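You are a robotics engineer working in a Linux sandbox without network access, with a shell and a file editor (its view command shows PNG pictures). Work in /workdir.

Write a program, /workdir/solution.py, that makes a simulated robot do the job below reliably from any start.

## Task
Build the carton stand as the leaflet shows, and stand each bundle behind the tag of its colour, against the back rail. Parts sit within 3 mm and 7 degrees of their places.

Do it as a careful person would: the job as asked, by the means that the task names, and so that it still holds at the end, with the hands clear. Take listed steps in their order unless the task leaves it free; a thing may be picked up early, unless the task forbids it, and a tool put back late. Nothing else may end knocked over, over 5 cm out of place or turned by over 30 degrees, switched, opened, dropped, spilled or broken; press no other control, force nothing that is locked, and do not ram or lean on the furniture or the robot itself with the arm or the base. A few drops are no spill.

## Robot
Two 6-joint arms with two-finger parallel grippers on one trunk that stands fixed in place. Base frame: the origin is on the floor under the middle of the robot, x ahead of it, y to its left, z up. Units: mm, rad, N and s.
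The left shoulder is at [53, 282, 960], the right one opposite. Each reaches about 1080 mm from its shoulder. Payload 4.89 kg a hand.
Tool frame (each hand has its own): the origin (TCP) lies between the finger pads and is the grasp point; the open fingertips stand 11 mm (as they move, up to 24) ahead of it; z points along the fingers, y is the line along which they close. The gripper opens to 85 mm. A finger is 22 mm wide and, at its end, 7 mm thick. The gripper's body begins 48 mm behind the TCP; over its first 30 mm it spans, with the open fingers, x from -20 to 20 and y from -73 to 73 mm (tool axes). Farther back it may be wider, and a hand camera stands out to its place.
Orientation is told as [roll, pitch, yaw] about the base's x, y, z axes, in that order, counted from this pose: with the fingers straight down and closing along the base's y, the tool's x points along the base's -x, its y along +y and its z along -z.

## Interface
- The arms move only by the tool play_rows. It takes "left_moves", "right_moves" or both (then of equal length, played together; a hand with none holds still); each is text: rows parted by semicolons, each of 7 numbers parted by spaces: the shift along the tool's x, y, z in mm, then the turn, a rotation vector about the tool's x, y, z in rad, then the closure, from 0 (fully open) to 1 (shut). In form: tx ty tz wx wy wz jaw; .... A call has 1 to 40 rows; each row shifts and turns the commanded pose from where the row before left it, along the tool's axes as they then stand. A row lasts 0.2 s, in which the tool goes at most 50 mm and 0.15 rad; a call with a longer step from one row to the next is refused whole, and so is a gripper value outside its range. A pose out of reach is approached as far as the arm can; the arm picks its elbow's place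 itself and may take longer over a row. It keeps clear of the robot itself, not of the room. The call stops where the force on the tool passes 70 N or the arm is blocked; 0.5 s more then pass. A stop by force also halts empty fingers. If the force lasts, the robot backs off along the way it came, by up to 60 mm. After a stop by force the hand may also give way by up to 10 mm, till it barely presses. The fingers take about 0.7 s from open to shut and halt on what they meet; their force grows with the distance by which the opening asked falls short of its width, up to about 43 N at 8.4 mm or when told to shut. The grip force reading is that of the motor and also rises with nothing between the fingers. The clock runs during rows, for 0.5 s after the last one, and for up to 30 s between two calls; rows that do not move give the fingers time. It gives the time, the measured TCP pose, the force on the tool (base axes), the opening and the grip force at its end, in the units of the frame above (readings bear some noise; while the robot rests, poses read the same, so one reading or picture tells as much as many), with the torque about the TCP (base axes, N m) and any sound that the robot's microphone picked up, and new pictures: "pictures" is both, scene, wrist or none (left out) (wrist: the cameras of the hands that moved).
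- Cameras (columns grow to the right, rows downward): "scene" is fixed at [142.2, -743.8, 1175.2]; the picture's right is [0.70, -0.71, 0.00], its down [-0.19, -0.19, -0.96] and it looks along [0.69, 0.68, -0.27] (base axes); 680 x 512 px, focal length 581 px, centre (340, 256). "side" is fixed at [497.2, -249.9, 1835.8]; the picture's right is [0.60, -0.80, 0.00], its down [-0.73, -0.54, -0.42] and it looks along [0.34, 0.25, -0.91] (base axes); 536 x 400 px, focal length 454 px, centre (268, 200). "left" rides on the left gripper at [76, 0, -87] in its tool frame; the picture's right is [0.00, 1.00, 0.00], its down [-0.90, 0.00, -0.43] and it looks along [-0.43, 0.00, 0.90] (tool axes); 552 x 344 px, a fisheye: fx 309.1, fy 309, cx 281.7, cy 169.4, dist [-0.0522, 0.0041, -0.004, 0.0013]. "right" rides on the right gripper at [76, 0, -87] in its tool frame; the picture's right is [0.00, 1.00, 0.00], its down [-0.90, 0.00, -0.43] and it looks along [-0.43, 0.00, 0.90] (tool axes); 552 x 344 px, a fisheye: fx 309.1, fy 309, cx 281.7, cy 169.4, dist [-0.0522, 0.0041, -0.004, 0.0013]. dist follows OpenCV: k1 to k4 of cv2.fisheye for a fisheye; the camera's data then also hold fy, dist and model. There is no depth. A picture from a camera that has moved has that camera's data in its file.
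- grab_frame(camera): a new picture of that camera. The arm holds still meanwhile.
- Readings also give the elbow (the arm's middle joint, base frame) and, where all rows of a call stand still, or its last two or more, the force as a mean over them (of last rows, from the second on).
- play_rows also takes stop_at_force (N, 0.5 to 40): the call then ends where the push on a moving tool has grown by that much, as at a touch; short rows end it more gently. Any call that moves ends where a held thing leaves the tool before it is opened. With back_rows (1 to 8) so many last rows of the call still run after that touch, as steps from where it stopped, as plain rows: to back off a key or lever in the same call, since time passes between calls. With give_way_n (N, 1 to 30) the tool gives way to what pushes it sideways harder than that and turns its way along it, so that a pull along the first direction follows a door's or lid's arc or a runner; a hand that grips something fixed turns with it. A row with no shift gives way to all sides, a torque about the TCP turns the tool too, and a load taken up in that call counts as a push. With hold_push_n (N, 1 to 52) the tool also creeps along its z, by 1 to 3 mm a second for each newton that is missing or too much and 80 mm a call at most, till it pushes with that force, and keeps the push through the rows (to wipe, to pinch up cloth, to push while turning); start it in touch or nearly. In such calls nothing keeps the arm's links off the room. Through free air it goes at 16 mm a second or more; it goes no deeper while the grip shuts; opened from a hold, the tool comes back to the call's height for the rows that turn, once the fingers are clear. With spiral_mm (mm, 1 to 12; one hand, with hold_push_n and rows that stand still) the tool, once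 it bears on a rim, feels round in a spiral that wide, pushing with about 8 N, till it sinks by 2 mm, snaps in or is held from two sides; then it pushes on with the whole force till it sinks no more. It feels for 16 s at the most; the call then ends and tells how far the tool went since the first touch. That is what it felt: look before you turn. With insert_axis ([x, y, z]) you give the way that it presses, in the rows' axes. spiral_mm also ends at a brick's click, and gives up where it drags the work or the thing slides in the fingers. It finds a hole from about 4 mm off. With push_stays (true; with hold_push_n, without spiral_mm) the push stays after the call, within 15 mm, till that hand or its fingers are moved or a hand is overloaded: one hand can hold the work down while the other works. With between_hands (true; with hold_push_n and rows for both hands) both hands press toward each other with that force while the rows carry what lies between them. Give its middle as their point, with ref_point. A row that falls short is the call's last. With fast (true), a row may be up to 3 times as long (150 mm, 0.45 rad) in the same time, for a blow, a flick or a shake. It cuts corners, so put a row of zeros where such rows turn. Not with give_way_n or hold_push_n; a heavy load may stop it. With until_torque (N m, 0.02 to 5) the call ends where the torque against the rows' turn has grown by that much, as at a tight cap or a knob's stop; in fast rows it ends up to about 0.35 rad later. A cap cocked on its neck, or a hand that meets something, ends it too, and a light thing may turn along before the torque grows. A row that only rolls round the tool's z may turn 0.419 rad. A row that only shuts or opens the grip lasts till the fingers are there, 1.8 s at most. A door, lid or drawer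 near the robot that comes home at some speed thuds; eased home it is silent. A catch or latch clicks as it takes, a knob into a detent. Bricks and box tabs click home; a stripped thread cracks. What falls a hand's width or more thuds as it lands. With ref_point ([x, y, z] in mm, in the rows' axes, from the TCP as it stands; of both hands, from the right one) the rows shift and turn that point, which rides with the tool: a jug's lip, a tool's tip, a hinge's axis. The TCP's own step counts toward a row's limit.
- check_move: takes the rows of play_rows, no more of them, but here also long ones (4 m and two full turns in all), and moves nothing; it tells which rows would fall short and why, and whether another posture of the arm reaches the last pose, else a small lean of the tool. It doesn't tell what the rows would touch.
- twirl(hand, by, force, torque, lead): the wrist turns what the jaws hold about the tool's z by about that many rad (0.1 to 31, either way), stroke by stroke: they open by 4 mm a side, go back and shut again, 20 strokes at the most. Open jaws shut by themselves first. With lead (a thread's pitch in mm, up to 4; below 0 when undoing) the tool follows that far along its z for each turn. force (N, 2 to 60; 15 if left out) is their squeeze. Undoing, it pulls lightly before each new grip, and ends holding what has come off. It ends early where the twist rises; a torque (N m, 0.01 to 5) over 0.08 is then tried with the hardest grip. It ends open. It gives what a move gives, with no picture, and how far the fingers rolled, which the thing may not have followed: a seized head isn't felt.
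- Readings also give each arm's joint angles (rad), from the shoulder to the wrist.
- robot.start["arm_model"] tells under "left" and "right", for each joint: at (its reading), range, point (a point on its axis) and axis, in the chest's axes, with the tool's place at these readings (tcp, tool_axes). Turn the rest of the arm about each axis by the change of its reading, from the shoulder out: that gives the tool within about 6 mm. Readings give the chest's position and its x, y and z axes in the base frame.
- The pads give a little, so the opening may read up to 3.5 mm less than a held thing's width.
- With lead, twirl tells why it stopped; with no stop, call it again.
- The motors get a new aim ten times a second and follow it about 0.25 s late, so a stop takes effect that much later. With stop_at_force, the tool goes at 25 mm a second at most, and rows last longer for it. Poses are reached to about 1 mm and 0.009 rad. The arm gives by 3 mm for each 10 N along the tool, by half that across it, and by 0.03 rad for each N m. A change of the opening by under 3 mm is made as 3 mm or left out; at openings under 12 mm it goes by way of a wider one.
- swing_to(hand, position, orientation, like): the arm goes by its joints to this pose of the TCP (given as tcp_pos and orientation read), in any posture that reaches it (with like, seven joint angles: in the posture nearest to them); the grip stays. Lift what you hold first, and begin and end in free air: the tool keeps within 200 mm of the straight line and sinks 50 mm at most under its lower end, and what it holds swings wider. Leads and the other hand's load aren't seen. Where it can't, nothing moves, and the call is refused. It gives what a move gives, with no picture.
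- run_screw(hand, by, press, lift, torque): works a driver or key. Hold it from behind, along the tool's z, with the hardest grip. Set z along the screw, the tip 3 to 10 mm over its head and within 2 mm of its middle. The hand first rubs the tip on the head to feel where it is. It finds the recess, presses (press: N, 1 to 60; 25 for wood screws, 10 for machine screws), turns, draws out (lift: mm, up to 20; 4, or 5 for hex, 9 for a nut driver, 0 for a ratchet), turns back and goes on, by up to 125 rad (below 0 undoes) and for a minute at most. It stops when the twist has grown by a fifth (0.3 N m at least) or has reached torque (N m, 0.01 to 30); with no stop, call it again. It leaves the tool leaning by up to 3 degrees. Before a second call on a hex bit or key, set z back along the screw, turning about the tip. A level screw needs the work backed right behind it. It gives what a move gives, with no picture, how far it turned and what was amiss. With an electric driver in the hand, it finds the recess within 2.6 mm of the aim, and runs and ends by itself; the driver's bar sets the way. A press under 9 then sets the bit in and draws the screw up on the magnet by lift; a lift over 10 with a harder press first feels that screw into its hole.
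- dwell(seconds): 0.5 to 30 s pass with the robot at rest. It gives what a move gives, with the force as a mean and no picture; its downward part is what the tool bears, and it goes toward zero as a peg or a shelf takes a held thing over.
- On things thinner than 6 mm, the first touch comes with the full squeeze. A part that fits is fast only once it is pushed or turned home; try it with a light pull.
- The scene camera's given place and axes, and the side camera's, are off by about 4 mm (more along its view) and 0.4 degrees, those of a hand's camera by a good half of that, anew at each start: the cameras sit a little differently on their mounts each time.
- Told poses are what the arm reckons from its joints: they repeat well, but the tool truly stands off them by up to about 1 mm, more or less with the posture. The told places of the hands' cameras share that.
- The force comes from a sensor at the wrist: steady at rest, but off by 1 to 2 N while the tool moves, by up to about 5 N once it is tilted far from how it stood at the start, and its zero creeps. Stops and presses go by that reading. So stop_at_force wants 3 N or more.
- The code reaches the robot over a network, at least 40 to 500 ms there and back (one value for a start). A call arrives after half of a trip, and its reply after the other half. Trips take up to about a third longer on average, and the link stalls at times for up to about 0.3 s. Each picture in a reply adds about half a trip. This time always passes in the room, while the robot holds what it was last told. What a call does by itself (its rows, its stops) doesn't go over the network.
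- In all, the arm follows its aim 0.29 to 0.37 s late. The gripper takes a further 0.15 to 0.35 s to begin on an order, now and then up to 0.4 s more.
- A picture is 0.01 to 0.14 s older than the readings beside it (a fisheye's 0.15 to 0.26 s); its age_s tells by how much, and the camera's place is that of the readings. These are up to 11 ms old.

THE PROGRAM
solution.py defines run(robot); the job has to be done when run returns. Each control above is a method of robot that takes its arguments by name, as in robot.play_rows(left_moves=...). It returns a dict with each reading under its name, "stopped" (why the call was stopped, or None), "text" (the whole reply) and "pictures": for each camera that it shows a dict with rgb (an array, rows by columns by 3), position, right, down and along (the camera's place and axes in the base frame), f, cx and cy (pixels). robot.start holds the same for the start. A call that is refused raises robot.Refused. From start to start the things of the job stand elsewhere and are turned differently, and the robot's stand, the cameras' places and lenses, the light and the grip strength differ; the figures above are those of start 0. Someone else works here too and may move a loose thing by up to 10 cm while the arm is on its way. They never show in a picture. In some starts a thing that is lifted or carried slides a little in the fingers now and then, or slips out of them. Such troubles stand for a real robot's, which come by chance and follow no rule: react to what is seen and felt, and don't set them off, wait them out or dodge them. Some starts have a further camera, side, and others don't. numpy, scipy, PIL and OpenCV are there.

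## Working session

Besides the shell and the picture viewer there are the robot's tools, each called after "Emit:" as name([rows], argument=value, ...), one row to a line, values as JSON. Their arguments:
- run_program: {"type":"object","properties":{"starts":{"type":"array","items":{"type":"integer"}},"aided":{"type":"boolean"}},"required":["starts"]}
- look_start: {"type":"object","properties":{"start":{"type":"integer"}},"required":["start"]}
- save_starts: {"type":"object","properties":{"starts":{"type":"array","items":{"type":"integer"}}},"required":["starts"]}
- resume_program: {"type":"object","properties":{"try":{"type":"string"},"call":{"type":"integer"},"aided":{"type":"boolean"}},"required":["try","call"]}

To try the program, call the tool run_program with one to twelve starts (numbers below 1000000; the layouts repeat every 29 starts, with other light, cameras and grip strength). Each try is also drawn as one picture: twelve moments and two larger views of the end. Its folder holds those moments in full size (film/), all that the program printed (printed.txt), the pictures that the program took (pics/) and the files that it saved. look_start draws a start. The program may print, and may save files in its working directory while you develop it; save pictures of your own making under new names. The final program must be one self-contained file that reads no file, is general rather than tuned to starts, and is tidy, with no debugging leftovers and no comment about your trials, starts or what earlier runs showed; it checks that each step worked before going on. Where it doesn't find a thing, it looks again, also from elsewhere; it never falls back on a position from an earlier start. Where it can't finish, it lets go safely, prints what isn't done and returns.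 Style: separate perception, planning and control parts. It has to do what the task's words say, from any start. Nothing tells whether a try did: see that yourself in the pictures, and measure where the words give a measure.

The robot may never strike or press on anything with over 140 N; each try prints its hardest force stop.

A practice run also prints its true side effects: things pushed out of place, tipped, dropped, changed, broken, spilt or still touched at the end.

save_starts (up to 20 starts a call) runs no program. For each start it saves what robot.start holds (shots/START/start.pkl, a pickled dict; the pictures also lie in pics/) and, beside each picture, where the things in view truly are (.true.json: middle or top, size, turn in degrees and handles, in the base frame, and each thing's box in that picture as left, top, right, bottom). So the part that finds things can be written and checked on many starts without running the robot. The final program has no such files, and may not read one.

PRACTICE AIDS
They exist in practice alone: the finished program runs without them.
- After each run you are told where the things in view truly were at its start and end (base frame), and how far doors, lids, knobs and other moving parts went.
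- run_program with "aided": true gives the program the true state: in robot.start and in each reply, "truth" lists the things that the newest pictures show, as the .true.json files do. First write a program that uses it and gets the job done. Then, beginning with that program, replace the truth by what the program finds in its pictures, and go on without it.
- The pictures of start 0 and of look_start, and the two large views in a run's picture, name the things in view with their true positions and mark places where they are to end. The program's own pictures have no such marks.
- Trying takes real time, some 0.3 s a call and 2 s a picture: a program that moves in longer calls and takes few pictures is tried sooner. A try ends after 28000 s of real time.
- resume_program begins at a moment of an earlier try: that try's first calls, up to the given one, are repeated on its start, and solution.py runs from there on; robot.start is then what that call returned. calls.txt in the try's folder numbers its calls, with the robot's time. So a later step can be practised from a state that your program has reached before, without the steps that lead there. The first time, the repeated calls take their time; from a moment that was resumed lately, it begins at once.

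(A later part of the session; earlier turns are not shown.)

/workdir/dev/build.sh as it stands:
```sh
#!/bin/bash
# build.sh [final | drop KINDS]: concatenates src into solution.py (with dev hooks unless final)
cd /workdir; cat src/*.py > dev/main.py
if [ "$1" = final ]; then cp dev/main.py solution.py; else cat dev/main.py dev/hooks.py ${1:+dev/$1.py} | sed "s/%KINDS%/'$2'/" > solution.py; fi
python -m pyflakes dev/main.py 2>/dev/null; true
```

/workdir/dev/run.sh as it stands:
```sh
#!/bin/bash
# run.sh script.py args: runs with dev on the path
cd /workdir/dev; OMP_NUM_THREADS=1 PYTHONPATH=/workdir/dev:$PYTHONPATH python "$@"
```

Emit:
resume_program(try="044_start99", call=202)

```text
start 99: the program ran to its end; ended at 755 s after 131 calls; force stops 0; side effects: none; picture: runs/047_start99/film.png
truly, at the start (base frame, mm): stand base middle [853.0, -138.0, 778.0], turned -88.0 degrees; wire hoop middle [860.0, 223.0, 805.0], turned -88.0 degrees; wire hoop middle [862.0, 178.0, 805.0], turned -88.0 degrees; wire hoop middle [864.0, 133.0, 805.0], turned -88.0 degrees; wire hoop middle [865.0, 88.0, 805.0], turned -88.0 degrees; wire hoop middle [867.0, 43.0, 805.0], turned -88.0 degrees; back rail middle [688.0, -143.0, 772.0], turned -88.0 degrees; green size tag middle [735.0, 95.0, 787.0], turned -88.0 degrees; green-banded bundle middle [851.0, -379.0, 808.0], turned -88.0 degrees; blue size tag middle [730.0, 223.0, 787.0], turned -88.0 degrees; blue-banded bundle middle [855.0, -511.0, 813.0], turned -88.0 degrees; orange size tag middle [737.0, 31.0, 787.0], turned -88.0 degrees; orange-banded bundle middle [849.0, -313.0, 819.0], turned -88.0 degrees; red size tag middle [733.0, 159.0, 787.0], turned -88.0 degrees; red-banded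 bundle middle [853.0, -445.0, 826.0], turned -88.0 degrees; tag holder middle [734.0, 127.0, 767.0], turned -88.0 degrees
truly, at the end (base frame, mm): stand base middle [853.0, -138.0, 778.0], turned -88.0 degrees; wire hoop middle [874.0, -33.0, 803.0], turned -88.0 degrees; wire hoop middle [875.0, -85.0, 803.0], turned -88.0 degrees; wire hoop middle [878.0, -137.0, 803.0], turned -88.0 degrees; wire hoop middle [880.0, -189.0, 803.0], turned -88.0 degrees; wire hoop middle [882.0, -241.0, 803.0], turned -88.0 degrees; back rail middle [965.0, -135.0, 794.0], turned -88.0 degrees; green size tag middle [744.0, -64.0, 785.0], turned -88.0 degrees; green-banded bundle middle [891.0, -58.0, 830.0], turned -88.0 degrees; blue size tag middle [746.0, -115.0, 785.0], turned -88.0 degrees; blue-banded bundle middle [882.0, -111.0, 835.0], turned -88.0 degrees; orange size tag middle [748.0, -168.0, 785.0], turned -88.0 degrees; orange-banded bundle middle [875.0, -164.0, 841.0], turned -88.0 degrees; red size tag middle [749.0, -220.0, 785.0], turned -88.0 degrees; red-banded bundle middle [866.0, -216.0, 848.0], turned -88.0 degrees
[ 22] FOUND red tag [778.  71. 773.] up [-0.92  0.24  0.3 ]
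[ 22] PICK red tag       left  cost 23.9 site [ 0.  0. 38.] w34 skim tilt 18 roll   23 str 643 room 3.7 open 45 at [774.  83. 801.] cpu 1.3
[ 29] PUT  red tag       left  cost 10.2 site [ 0.  0. 38.] w34 skim tilt 60 roll  152 str 724 room 2.5 open 45 lean 0 cpu 0.0
[ 50] REPLAN orange bundle
[ 70] REPLAN red bundle
The stand is built, and each bundle stands behind its tag against the back rail.
[131] END cpu 29 clock 755
```

```bash
cd /workdir/dev; cp -r ../src ../old/src_047; ./build.sh drop none; timeout 500 ./run.sh fake.py 9 12 2>&1 | tail -4; ./build.sh drop 'tag*'
```

```text
9 True sim 652 calls 198 pics 93 parks 11 cpu 33 slow 4.6 ['wind0']
12 True sim 625 calls 198 pics 93 parks 9 cpu 22 slow 2.3 []
```

Emit:
run_program(starts=[200,201,203,205,212,216])

```text
start 200: the program ran to its end; ended at 1037 s after 442 calls; force stops 0; side effects: none; picture: runs/048_start200/film.png
truly, at the start (base frame, mm): stand base middle [855.0, -38.0, 778.0], turned -88.0 degrees; wire hoop middle [861.0, 323.0, 805.0], turned -88.0 degrees; wire hoop middle [863.0, 278.0, 805.0], turned -88.0 degrees; wire hoop middle [864.0, 233.0, 805.0], turned -88.0 degrees; wire hoop middle [866.0, 188.0, 805.0], turned -88.0 degrees; wire hoop middle [868.0, 143.0, 805.0], turned -88.0 degrees; back rail middle [690.0, -44.0, 772.0], turned -88.0 degrees; green size tag middle [736.0, 195.0, 787.0], turned -88.0 degrees; green-banded bundle middle [854.0, -279.0, 808.0], turned -88.0 degrees; blue size tag middle [731.0, 323.0, 787.0], turned -88.0 degrees; blue-banded bundle middle [859.0, -411.0, 813.0], turned -88.0 degrees; orange size tag middle [738.0, 131.0, 787.0], turned -88.0 degrees; orange-banded bundle middle [851.0, -213.0, 819.0],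 turned -88.0 degrees; red size tag middle [733.0, 259.0, 787.0], turned -88.0 degrees; red-banded bundle middle [856.0, -345.0, 826.0], turned -88.0 degrees; tag holder middle [735.0, 227.0, 767.0], turned -88.0 degrees
truly, at the end (base frame, mm): stand base middle [855.0, -38.0, 778.0], turned -88.0 degrees; wire hoop middle [876.0, 66.0, 803.0], turned -88.0 degrees; wire hoop middle [878.0, 16.0, 803.0], turned -88.0 degrees; wire hoop middle [879.0, -37.0, 803.0], turned -88.0 degrees; wire hoop middle [882.0, -87.0, 803.0], turned -88.0 degrees; wire hoop middle [884.0, -141.0, 803.0], turned -88.0 degrees; back rail middle [967.0, -34.0, 794.0], turned -88.0 degrees; green size tag middle [746.0, 36.0, 785.0], turned 92.0 degrees; green-banded bundle middle [892.0, 43.0, 830.0], turned -88.0 degrees; blue size tag middle [748.0, -15.0, 785.0], turned 92.0 degrees; blue-banded bundle middle [885.0, -10.0, 835.0], turned -88.0 degrees; orange size tag middle [750.0, -67.0, 785.0], turned -88.0 degrees; orange-banded bundle middle [877.0, -62.0, 841.0], turned -88.0 degrees; red size tag middle [752.0, -120.0, 785.0], turned -88.0 degrees; red-banded bundle middle [869.0, -114.0, 848.0], turned -88.0 degrees; tag holder middle [735.0, 227.0, 767.0], turned -88.0 degrees
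[ 58]    LOST in play left 10 from [861.1 188.6 856.2] at [861.1 188.4 889.3] gap 0.0 stopped in row 8 (left hand): the held thing left the tool; the comman
Looking again: the hoop 4 slipped out of the left hand.
[ 80] FOUND hoop 4 [866. 188. 804.] up [-0. -0.  1.]
[173] DROP green tag at [745.  45. 841.] gap 0.0
Looking again: the green tag slipped out of the left hand.
[194] FOUND green tag [748. -11. 790.] up [ 0.02 -0.85  0.52]
[207] LOWER FAILED green tag
[225] DROP blue tag at [731. 316. 841.] gap 0.0
Looking again: the blue tag slipped out of the left hand.
[246] FOUND blue tag [730. 328. 787.] up [-0.01 -0.85  0.52]
[273] DROP orange tag at [749. -67. 834.] gap 0.0
Looking again: the orange tag slipped out of the right hand.
[294] FOUND orange tag [750. -72. 789.] up [0.02 0.84 0.55]
[319] DROP red tag at [733. 260. 778.] gap 0.0
Looking again: the red tag slipped out of the left hand.
[340] FOUND red tag [733. 259. 786.] up [-0. -0.  1.]
The stand is built, and each bundle stands behind its tag against the back rail.
[442] END cpu 72 clock 1037

start 201: the program ran to its end; ended at 1028 s after 457 calls; force stops 0; side effects: none; picture: runs/048_start201/film.png
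truly, at the start (base frame, mm): stand base middle [885.0, -20.0, 778.0], turned -90.0 degrees; wire hoop middle [905.0, 340.0, 805.0], turned -90.0 degrees; wire hoop middle [905.0, 295.0, 805.0], turned -90.0 degrees; wire hoop middle [905.0, 250.0, 805.0], turned -90.0 degrees; wire hoop middle [905.0, 205.0, 805.0], turned -90.0 degrees; wire hoop middle [905.0, 160.0, 805.0], turned -90.0 degrees; back rail middle [720.0, -20.0, 772.0], turned -90.0 degrees; green size tag middle [775.0, 217.0, 787.0], turned -90.0 degrees; green-banded bundle middle [875.0, -261.0, 808.0], turned -90.0 degrees; blue size tag middle [775.0, 345.0, 787.0], turned -90.0 degrees; blue-banded bundle middle [875.0, -393.0, 813.0], turned -90.0 degrees; orange size tag middle [775.0, 153.0, 787.0], turned -90.0 degrees; orange-banded bundle middle [875.0, -195.0, 819.0], turned -90.0 degrees; red size tag middle [775.0, 281.0, 787.0], turned -90.0 degrees; red-banded bundle middle [875.0, -327.0, 826.0], turned -90.0 degrees; tag holder middle [775.0, 249.0, 767.0], turned -90.0 degrees
truly, at the end (base frame, mm): stand base middle [885.0, -20.0, 778.0], turned -90.0 degrees; wire hoop middle [911.0, 83.0, 803.0], turned -90.0 degrees; wire hoop middle [910.0, 32.0, 803.0], turned -90.0 degrees; wire hoop middle [910.0, -22.0, 803.0], turned -90.0 degrees; wire hoop middle [911.0, -74.0, 803.0], turned 90.0 degrees; wire hoop middle [910.0, -125.0, 803.0], turned -90.0 degrees; back rail middle [998.0, -21.0, 794.0], turned -90.0 degrees; green size tag middle [779.0, 57.0, 785.0], turned -91.0 degrees; green-banded bundle middle [926.0, 58.0, 830.0], turned -90.0 degrees; blue size tag middle [779.0, 6.0, 785.0], turned -90.0 degrees; blue-banded bundle middle [916.0, 5.0, 835.0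], turned -90.0 degrees; orange size tag middle [779.0, -46.0, 785.0], turned 90.0 degrees; orange-banded bundle middle [906.0, -46.0, 841.0], turned -90.0 degrees; red size tag middle [779.0, -98.0, 785.0], turned -90.0 degrees; red-banded bundle middle [896.0, -98.0, 848.0], turned -90.0 degrees
[ 59]    LOST in play left 21 from [898.  205.6 896.6] at [897.4 195.1 914.8] gap 0.0 stopped in row 6 (left hand): the held thing left the tool; the comman
Looking again: the hoop 4 slipped out of the left hand.
[ 81] FOUND hoop 4 [913. 138. 790.] up [ 0.    0.72 -0.7 ]
[ 81] PICK hoop 4        left  cost  9.3 site [-45.   0.  20.] w 6 tilt 14 roll   76 str 769 room 6.8 open 24 at [868. 151. 819.] cpu 2.8
[ 88] PASS hoop 4        right cost  9.5 site [ 0.  0. 83.] w 6 tilt 63 roll -141 str 568 room 9.2 open 24 at [800. -43. 889.] cpu 1.2
[161] SEAT hoop 2 [ 0.22 -0.05  2.44  2.15  0.24  0.08] base [884.92 -20.13 780.43  -0.    -0.     0.05] OFF
[202] DROP green tag at [779.  57. 836.] gap 0.0
Looking again: the green tag slipped out of the left hand.
[232] DROP blue tag at [779.   6. 836.] gap 0.0
Looking again: the blue tag slipped out of the left hand.
[278] DROP orange tag at [777.  68. 843.] gap 0.0
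Looking again: the orange tag slipped out of the left hand.
[299] FOUND orange tag [714.  47. 761.] up [ 1. -0.  0.]
[299] PICK orange tag    left  cost 28.4 site [ 0.  0. 38.] w34 skim tilt 30 roll  126 str 583 room 1.7 open 52 at [698.  38. 786.] cpu 0.7
[306] PUT  orange tag    left  cost 10.1 site [ 0.  0. 38.] w34 skim tilt 60 roll  -18 str 614 room 2.3 open 45 lean 0 cpu 0.0
[325] DROP red tag at [777. 194. 842.] gap 0.0
Looking again: the red tag slipped out of the left hand.
[346] FOUND red tag [798. 103. 783.] up [ 1. -0. -0.]
[346] PICK red tag       left  cost 30.7 site [ 0.  0. 25.] w34 skim tilt 30 roll   60 str 767 room 1.7 open 52 at [799.  97. 808.] cpu 1.5
[353] PUT  red tag       left  cost 12.8 site [ 0.  0. 25.] w34 skim tilt 56 roll  -22 str 649 room 2.4 open 39 lean 4 cpu 0.3
[409] LOWER FAILED green bundle
[415] LOWER FAILED green bundle
The stand is built, and each bundle stands behind its tag against the back rail.
[457] END cpu 85 clock 1028

start 203: the program ran to its end; ended at 1246 s after 461 calls; force stops 0; side effects: none; picture: runs/048_start203/film.png
truly, at the start (base frame, mm): stand base middle [898.0, -81.0, 778.0], turned -88.0 degrees; wire hoop middle [905.0, 279.0, 805.0], turned -88.0 degrees; wire hoop middle [907.0, 234.0, 805.0], turned -88.0 degrees; wire hoop middle [909.0, 189.0, 805.0], turned -88.0 degrees; wire hoop middle [910.0, 144.0, 805.0], turned -88.0 degrees; wire hoop middle [912.0, 99.0, 805.0], turned -88.0 degrees; back rail middle [733.0, -87.0, 772.0], turned -88.0 degrees; green size tag middle [780.0, 152.0, 787.0], turned -88.0 degrees; green-banded bundle middle [897.0, -323.0, 808.0], turned -88.0 degrees; blue size tag middle [775.0, 280.0, 787.0], turned -88.0 degrees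; blue-banded bundle middle [901.0, -455.0, 813.0], turned -88.0 degrees; orange size tag middle [782.0, 88.0, 787.0], turned -88.0 degrees; orange-banded bundle middle [894.0, -257.0, 819.0], turned -88.0 degrees; red size tag middle [778.0, 216.0, 787.0], turned -88.0 degrees; red-banded bundle middle [899.0, -389.0, 826.0], turned -88.0 degrees; tag holder middle [779.0, 184.0, 767.0], turned -88.0 degrees
truly, at the end (base frame, mm): stand base middle [898.0, -81.0, 778.0], turned -88.0 degrees; wire hoop middle [919.0, 23.0, 803.0], turned -88.0 degrees; wire hoop middle [924.0, -79.0, 803.0], turned -88.0 degrees; wire hoop middle [925.0, -131.0, 803.0], turned -88.0 degrees; wire hoop middle [927.0, -184.0, 803.0], turned -88.0 degrees; wire hoop middle [921.0, -27.0, 803.0], turned 92.0 degrees; back rail middle [1011.0, -78.0, 794.0], turned -88.0 degrees; green size tag middle [790.0, -7.0, 785.0], turned -88.0 degrees; green-banded bundle middle [937.0, -2.0, 830.0], turned -88.0 degrees; blue size tag middle [791.0, -59.0, 785.0], turned -88.0 degrees; blue-banded bundle middle [928.0, -54.0, 835.0], turned -88.0 degrees; orange size tag middle [793.0, -111.0, 785.0], turned -88.0 degrees; orange-banded bundle middle [920.0, -106.0, 841.0], turned -88.0 degrees; red size tag middle [795.0, -163.0, 785.0], turned -88.0 degrees; red-banded bundle middle [911.0, -159.0, 848.0], turned -88.0 degrees
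[ 46]    LOST in play right 21 from [906.   98.6 895.5] at [906.9  93.7 915. ] gap 0.0 stopped in row 5 (right hand): the held thing left the tool; the comma
Looking again: the hoop 4 slipped out of the right hand.
[ 67] FOUND hoop 4 [919.  54. 787.] up [ 0.    0.99 -0.12]
[ 67] PICK hoop 4        right cost 10.7 site [-45.   0.  40.] w 6 tilt 27 roll  -76 str 785 room 3.1 open 13 at [874.  49. 799.] cpu 4.6
[ 73] PASS hoop 4        left  cost  6.0 site [15.  0. 83.] w 6 tilt 36 roll    3 str 763 room 8.4 open 24 at [852.  -8. 913.] cpu 1.4
[190] DROP green tag at [788.  19. 841.] gap 0.0
Looking again: the green tag slipped out of the left hand.
[212] FOUND green tag [788.  26. 804.] up [ 0. -0.  1.]
[237] DROP blue tag at [785.  83. 842.] gap 0.0
Looking again: the blue tag slipped out of the left hand.
[259] FOUND blue tag [824. 274. 773.] up [ 0.9   0.02 -0.44]
[259] PICK blue tag      left  cost 11.3 site [ 0.  0. 12.] w34 skim tilt 16 roll   -4 str 609 room 3.3 open 52 at [827. 273. 801.] cpu 8.2
[265] PASS blue tag      right cost  7.3 site [ 0.  0. 41.] w 6 tilt 49 roll   15 str 703 room 5.0 open 24 at [858. -61. 883.] cpu 4.2
[292] DROP orange tag at [783.  87. 783.] gap 0.0
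Looking again: the orange tag slipped out of the right hand.
[313] FOUND orange tag [784.  91. 790.] up [ 0.02 -0.23  0.97]
[339] DROP red tag at [ 795. -154.  841.] gap 0.0
Looking again: the red tag slipped out of the left hand.
[360] FOUND red tag [ 818. -188.  782.] up [ 1.  0. -0.]
[360] PICK red tag       right cost 43.9 site [ 0.  0. 38.] w34 skim tilt 10 roll   96 str 668 room -0.4 open 52 at [ 817. -203.  806.] cpu 0.8
[366] PUT  red tag       right cost 24.2 site [ 0.  0. 38.] w34 skim tilt 66 roll    4 str 519 room 2.1 open 39 lean 14 cpu 0.0
The stand is built, and each bundle stands behind its tag against the back rail.
[461] END cpu 97 clock 1246

start 205: the program ran to its end; ended at 974 s after 436 calls; force stops 0; side effects: none; picture: runs/048_start205/film.png
truly, at the start (base frame, mm): stand base middle [849.0, -88.0, 778.0], turned -90.0 degrees; wire hoop middle [869.0, 272.0, 805.0], turned -90.0 degrees; wire hoop middle [869.0, 227.0, 805.0], turned -90.0 degrees; wire hoop middle [869.0, 182.0, 805.0], turned -90.0 degrees; wire hoop middle [869.0, 137.0, 805.0], turned -90.0 degrees; wire hoop middle [869.0, 92.0, 805.0], turned -90.0 degrees; back rail middle [684.0, -88.0, 772.0], turned -90.0 degrees; green size tag middle [739.0, 149.0, 787.0], turned -90.0 degrees; green-banded bundle middle [824.0, -343.0, 808.0], turned 93.0 degrees; blue size tag middle [739.0, 277.0, 787.0], turned -90.0 degrees; blue-banded bundle middle [838.0, -461.0, 813.0], turned -90.0 degrees; orange size tag middle [739.0, 85.0, 787.0], turned -90.0 degrees; orange-banded bundle middle [838.0, -263.0, 819.0], turned -90.0 degrees; red size tag middle [739.0, 213.0, 787.0], turned -90.0 degrees; red-banded bundle middle [838.0, -395.0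, 826.0], turned -90.0 degrees; tag holder middle [739.0, 181.0, 767.0], turned -90.0 degrees
truly, at the end (base frame, mm): stand base middle [849.0, -88.0, 778.0], turned -90.0 degrees; wire hoop middle [874.0, 14.0, 803.0], turned -90.0 degrees; wire hoop middle [873.0, -36.0, 803.0], turned -90.0 degrees; wire hoop middle [874.0, -90.0, 803.0], turned -90.0 degrees; wire hoop middle [874.0, -140.0, 803.0], turned -90.0 degrees; wire hoop middle [873.0, -192.0, 803.0], turned -90.0 degrees; back rail middle [961.0, -89.0, 794.0], turned -90.0 degrees; green size tag middle [743.0, -10.0, 785.0], turned -91.0 degrees; green-banded bundle middle [889.0, -10.0, 830.0], turned 90.0 degrees; blue size tag middle [742.0, -62.0, 785.0], turned -90.0 degrees; blue-banded bundle middle [879.0, -62.0, 835.0], turned -90.0 degrees; orange size tag middle [743.0, -114.0, 785.0], turned 90.0 degrees; orange-banded bundle middle [869.0, -113.0, 841.0], turned -90.0 degrees; red size tag middle [743.0, -166.0, 785.0], turned 89.0 degrees; red-banded bundle middle [859.0, -166.0, 848.0], turned -90.0 degrees
[115] REPLAN hoop 1
[125] PICK back rail     right cost 15.3 site [  0. -52.  29.] w18 tilt 30 roll  -88 str 530 room 8.9 open 36 at [ 683. -146.  799.] cpu 1.9
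[131] PUT  back rail     right cost  4.2 site [  0. -52.  29.] w18 tilt 30 roll  -89 str 806 room 4.8 open 29 lean 0 cpu 0.0
[150] DROP green tag at [742. -10. 842.] gap 0.0
Looking again: the green tag slipped out of the left hand.
[181] DROP blue tag at [740. 270. 842.] gap 0.0
Looking again: the blue tag slipped out of the left hand.
[202] FOUND blue tag [757. 456. 755.] up [ 1.   -0.    0.08]
[202] PICK blue tag      left  cost 22.9 site [ 0.  0. 38.] w34 skim tilt 26 roll  114 str 553 room 4.4 open 52 at [752. 440. 781.] cpu 0.4
[208] PUT  blue tag      left  cost  9.1 site [ 0.  0. 38.] w34 skim tilt 60 roll  -19 str 598 room 2.5 open 45 lean 0 cpu 0.0
[215] LOWER FAILED blue tag
[234] DROP orange tag at [739.  77. 842.] gap 0.0
Looking again: the orange tag slipped out of the left hand.
[255] FOUND orange tag [739. 153. 789.] up [ 0.04 -0.9   0.43]
[267] REPLAN orange tag
[285] DROP red tag at [740.  97. 842.] gap 0.0
Looking again: the red tag slipped out of the left hand.
[307] FOUND red tag [728.  32. 783.] up [1. 0. 0.]
[307] PICK red tag       left  cost 31.6 site [ 0.  0. 38.] w34 skim tilt 30 roll   52 str 760 room 1.0 open 52 at [730.  13. 808.] cpu 0.8
[314] PUT  red tag       left  cost  9.2 site [ 0.  0. 38.] w34 skim tilt 60 roll  -24 str 674 room 2.3 open 45 lean 0 cpu 0.0
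The stand is built, and each bundle stands behind its tag against the back rail.
[436] END cpu 87 clock 974

start 212: the program ran to its end; ended at 1219 s after 481 calls; force stops 0; side effects: none; picture: runs/048_start212/film.png
truly, at the start (base frame, mm): stand base middle [811.0, -70.0, 778.0], turned -3.0 degrees; wire hoop middle [805.0, 290.0, 805.0], turned -90.0 degrees; wire hoop middle [805.0, 245.0, 805.0], turned -90.0 degrees; wire hoop middle [805.0, 200.0, 805.0], turned -90.0 degrees; wire hoop middle [805.0, 155.0, 805.0], turned -90.0 degrees; wire hoop middle [805.0, 110.0, 805.0], turned -90.0 degrees; back rail middle [620.0, -70.0, 772.0], turned -90.0 degrees; green size tag middle [675.0, 167.0, 787.0], turned -90.0 degrees; green-banded bundle middle [775.0, -311.0, 808.0], turned -90.0 degrees; blue size tag middle [675.0, 295.0, 787.0], turned -90.0 degrees; blue-banded bundle middle [775.0, -443.0, 813.0], turned -90.0 degrees; orange size tag middle [675.0, 103.0, 787.0], turned -90.0 degrees; orange-banded bundle middle [775.0, -245.0, 819.0], turned -90.0 degrees; red size tag middle [675.0, 231.0, 787.0], turned -90.0 degrees; red-banded bundle middle [775.0, -377.0, 826.0], turned -90.0 degrees; tag holder middle [675.0, 199.0, 767.0], turned -90.0 degrees
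truly, at the end (base frame, mm): stand base middle [811.0, -70.0, 778.0], turned -3.0 degrees; wire hoop middle [709.0, -40.0, 803.0], turned 177.0 degrees; wire hoop middle [761.0, -43.0, 803.0], turned 176.0 degrees; wire hoop middle [813.0, -46.0, 803.0], turned 177.0 degrees; wire hoop middle [864.0, -49.0, 803.0], turned -3.0 degrees; wire hoop middle [919.0, -51.0, 803.0], turned -3.0 degrees; back rail middle [817.0, 42.0, 794.0], turned -3.0 degrees; green size tag middle [727.0, -172.0, 785.0], turned -3.0 degrees; green-banded bundle middle [736.0, -25.0, 830.0], turned -3.0 degrees; blue size tag middle [779.0, -175.0, 785.0], turned 177.0 degrees; blue-banded bundle middle [787.0, -38.0, 835.0], turned -3.0 degrees; orange size tag middle [831.0, -178.0, 785.0], turned 177.0 degrees; orange-banded bundle middle [838.0, -52.0, 841.0], turned -3.0 degrees; red size tag middle [883.0, -181.0, 785.0], turned 176.0 degrees; red-banded bundle middle [888.0, -64.0, 848.0], turned -3.0 degrees; tag holder middle [676.0, 199.0, 767.0], turned -90.0 degrees
truly, parts that move: flat cup carton first short base flap turns from 90 (shut) to 0 (open) degrees: 0.1 at the start, 0.1 to 0.1 on the way, 0.1 at the end
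[148] DROP green tag at [690.  63. 871.] gap 29.2
Looking again: the green tag slipped out of the right hand.
[169] FOUND green tag [649.  34. 761.] up [ 1. -0. -0.]
[169] PICK green tag     left  cost 21.1 site [ 0.  0. 12.] w34 skim tilt 20 roll   26 str 523 room 0.8 open 41 at [655.  28. 785.] cpu 13.6
[176] PUT  green tag     left  cost  7.1 site [ 0.  0. 12.] w34 skim tilt 20 roll  -12 str 808 room 1.7 open 52 lean 90 cpu 4.6
[186] NOT SEATED green tag [ 873.97 -167.78  782.62  -12.87  -89.33  -12.87]
[186] PICK green tag     right cost 30.7 site [ 0.  0. 38.] w34 skim tilt 30 roll   27 str 619 room 1.7 open 52 at [ 832. -155.  807.] cpu 2.1
[193] PUT  green tag     right cost 12.8 site [ 0.  0. 38.] w34 skim tilt 54 roll  -48 str 729 room 4.1 open 52 lean 6 cpu 0.1
[210] DROP orange tag at [675. 103. 863.] gap 29.2
Looking again: the orange tag slipped out of the right hand.
[231] FOUND orange tag [675. 108. 789.] up [ 0.02 -0.83  0.55]
[257] DROP red tag at [ 882. -181.  871.] gap 0.0
Looking again: the red tag slipped out of the right hand.
[278] FOUND red tag [ 877. -181.  791.] up [-0.02 -0.74  0.68]
[278] PICK red tag       right cost 35.9 site [  0. -13.  53.] w 6 tilt 13 roll   11 str 798 room 3.8 open 17 at [ 868. -179.  832.] cpu 10.5
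[284] PUT  red tag       right cost  5.9 site [  0. -13.  53.] w 6 tilt 30 roll -120 str 805 room 2.0 open 11 lean 90 cpu 2.9
[294] NOT SEATED red tag [ 879.17 -138.63  796.62  -25.85  112.98 -112.98]
[301] PASS red tag       right cost  9.9 site [ 0.  0. 47.] w34 tilt 60 roll -133 str 531 room 9.0 open 52 at [748. -62. 935.] cpu 1.5
[310] PUT  red tag       right cost  8.0 site [ 0.  0. 47.] w34 tilt  0 roll  -80 str 752 room 1.9 open 39 lean 0 cpu 0.1
[329] DROP blue tag at [ 766. -117.  886.] gap 29.2
Looking again: the blue tag slipped out of the left hand.
[350] FOUND blue tag [ 711. -139.  783.] up [-1. -0.  0.]
[350] PICK blue tag      right cost 32.3 site [ 0.  0. 38.] w34 skim tilt 60 roll   27 str 494 room 1.7 open 52 at [ 689. -131.  802.] cpu 1.0
[356] PUT  blue tag      right cost  8.8 site [ 0.  0. 38.] w34 skim tilt 30 roll  -65 str 718 room 2.0 open 39 lean 0 cpu 0.0
[410] REPLAN green bundle
The stand is built, and each bundle stands behind its tag against the back rail.
[481] END cpu 131 clock 1219

start 216: the program ran to its end; ended at 1044 s after 417 calls; force stops 0; side effects: none; picture: runs/048_start216/film.png
truly, at the start (base frame, mm): stand base middle [870.0, 17.0, 778.0], turned 1.0 degrees; wire hoop middle [855.0, 390.0, 805.0], turned -90.0 degrees; wire hoop middle [855.0, 345.0, 805.0], turned -90.0 degrees; wire hoop middle [855.0, 300.0, 805.0], turned -90.0 degrees; wire hoop middle [855.0, 255.0, 805.0], turned -90.0 degrees; wire hoop middle [855.0, 210.0, 805.0], turned -90.0 degrees; back rail middle [670.0, 30.0, 772.0], turned -90.0 degrees; green size tag middle [725.0, 267.0, 787.0], turned -90.0 degrees; green-banded bundle middle [825.0, -211.0, 808.0], turned -90.0 degrees; blue size tag middle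 [725.0, 395.0, 787.0], turned -90.0 degrees; blue-banded bundle middle [825.0, -343.0, 813.0], turned -90.0 degrees; orange size tag middle [725.0, 203.0, 787.0], turned -90.0 degrees; orange-banded bundle middle [825.0, -145.0, 819.0], turned -90.0 degrees; red size tag middle [725.0, 331.0, 787.0], turned -90.0 degrees; red-banded bundle middle [825.0, -277.0, 826.0], turned -90.0 degrees; tag holder middle [725.0, 299.0, 767.0], turned -90.0 degrees
truly, at the end (base frame, mm): stand base middle [870.0, 17.0, 778.0], turned 1.0 degrees; wire hoop middle [766.0, 39.0, 803.0], turned -179.0 degrees; wire hoop middle [817.0, 40.0, 803.0], turned -179.0 degrees; wire hoop middle [872.0, 42.0, 803.0], turned -179.0 degrees; wire hoop middle [920.0, 43.0, 803.0], turned -179.0 degrees; wire hoop middle [973.0, 43.0, 803.0], turned -179.0 degrees; back rail middle [868.0, 129.0, 794.0], turned 1.0 degrees; green size tag middle [794.0, -91.0, 785.0], turned -179.0 degrees; green-banded bundle middle [792.0, 55.0, 830.0], turned 1.0 degrees; blue size tag middle [846.0, -90.0, 785.0], turned -179.0 degrees; blue-banded bundle middle [843.0, 47.0, 835.0], turned 1.0 degrees; orange size tag middle [898.0, -89.0, 785.0], turned -179.0 degrees; orange-banded bundle middle [895.0, 37.0, 841.0], turned -179.0 degrees; red size tag middle [950.0, -88.0, 785.0], turned -178.0 degrees; red-banded bundle middle [947.0, 29.0, 848.0], turned -179.0 degrees; tag holder middle [725.0, 299.0, 767.0], turned -90.0 degrees
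[146] DROP green tag at [795. -91. 825.] gap 29.3
Looking again: the green tag slipped out of the left hand.
[176] DROP orange tag at [850.  -5. 873.] gap 29.3
Looking again: the orange tag slipped out of the right hand.
[197] FOUND orange tag [941. -68. 784.] up [-1.  0.  0.]
[197] PICK orange tag    right cost 16.0 site [ 0.  0. 25.] w50 skim tilt 10 roll  156 str 801 room 1.7 open 68 at [940. -69. 805.] cpu 2.9
[203] PASS orange tag    left  cost 10.1 site [ 0.  0. 38.] w34 skim tilt 62 roll  -56 str 744 room 6.3 open 52 at [829.  36. 929.] cpu 1.4
[214] PUT  orange tag    left  cost  6.5 site [ 0.  0. 38.] w34 skim tilt 30 roll -109 str 806 room 3.0 open 52 lean 0 cpu 0.0
[233] DROP blue tag at [727. 395. 865.] gap 29.3
Looking again: the blue tag slipped out of the left hand.
[255] FOUND blue tag [741. 482. 754.] up [ 1.   -0.07 -0.  ]
[255] PICK blue tag      left  cost 47.6 site [ 0.  0. 38.] w34 skim tilt 20 roll   25 str 479 room 0.7 open 52 at [724. 485. 778.] cpu 1.7
[258] PICK blue tag      left  cost 18.1 site [ 0.  0. 12.] w34 skim tilt  0 roll   21 str 589 room 0.8 open 52 at [755. 480. 775.] cpu 5.2
[264] PASS blue tag      right cost  8.0 site [ 0.  0. 47.] w34 tilt 45 roll  -46 str 633 room 9.0 open 52 at [811. -14. 943.] cpu 2.9
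[274] PUT  blue tag      right cost 12.6 site [ 0.  0. 47.] w34 tilt  0 roll  -77 str 749 room 1.0 open 39 lean 0 cpu 0.1
[293] DROP red tag at [726. 304. 887.] gap 0.0
Looking again: the red tag slipped out of the right hand.
[314] FOUND red tag [725. 304. 802.] up [-0.  0.  1.]
The stand is built, and each bundle stands behind its tag against the back rail.
[417] END cpu 89 clock 1044
```

```bash
cd /workdir/dev; ./build.sh drop 'hoop* rail'
```

```text
(no output)
```

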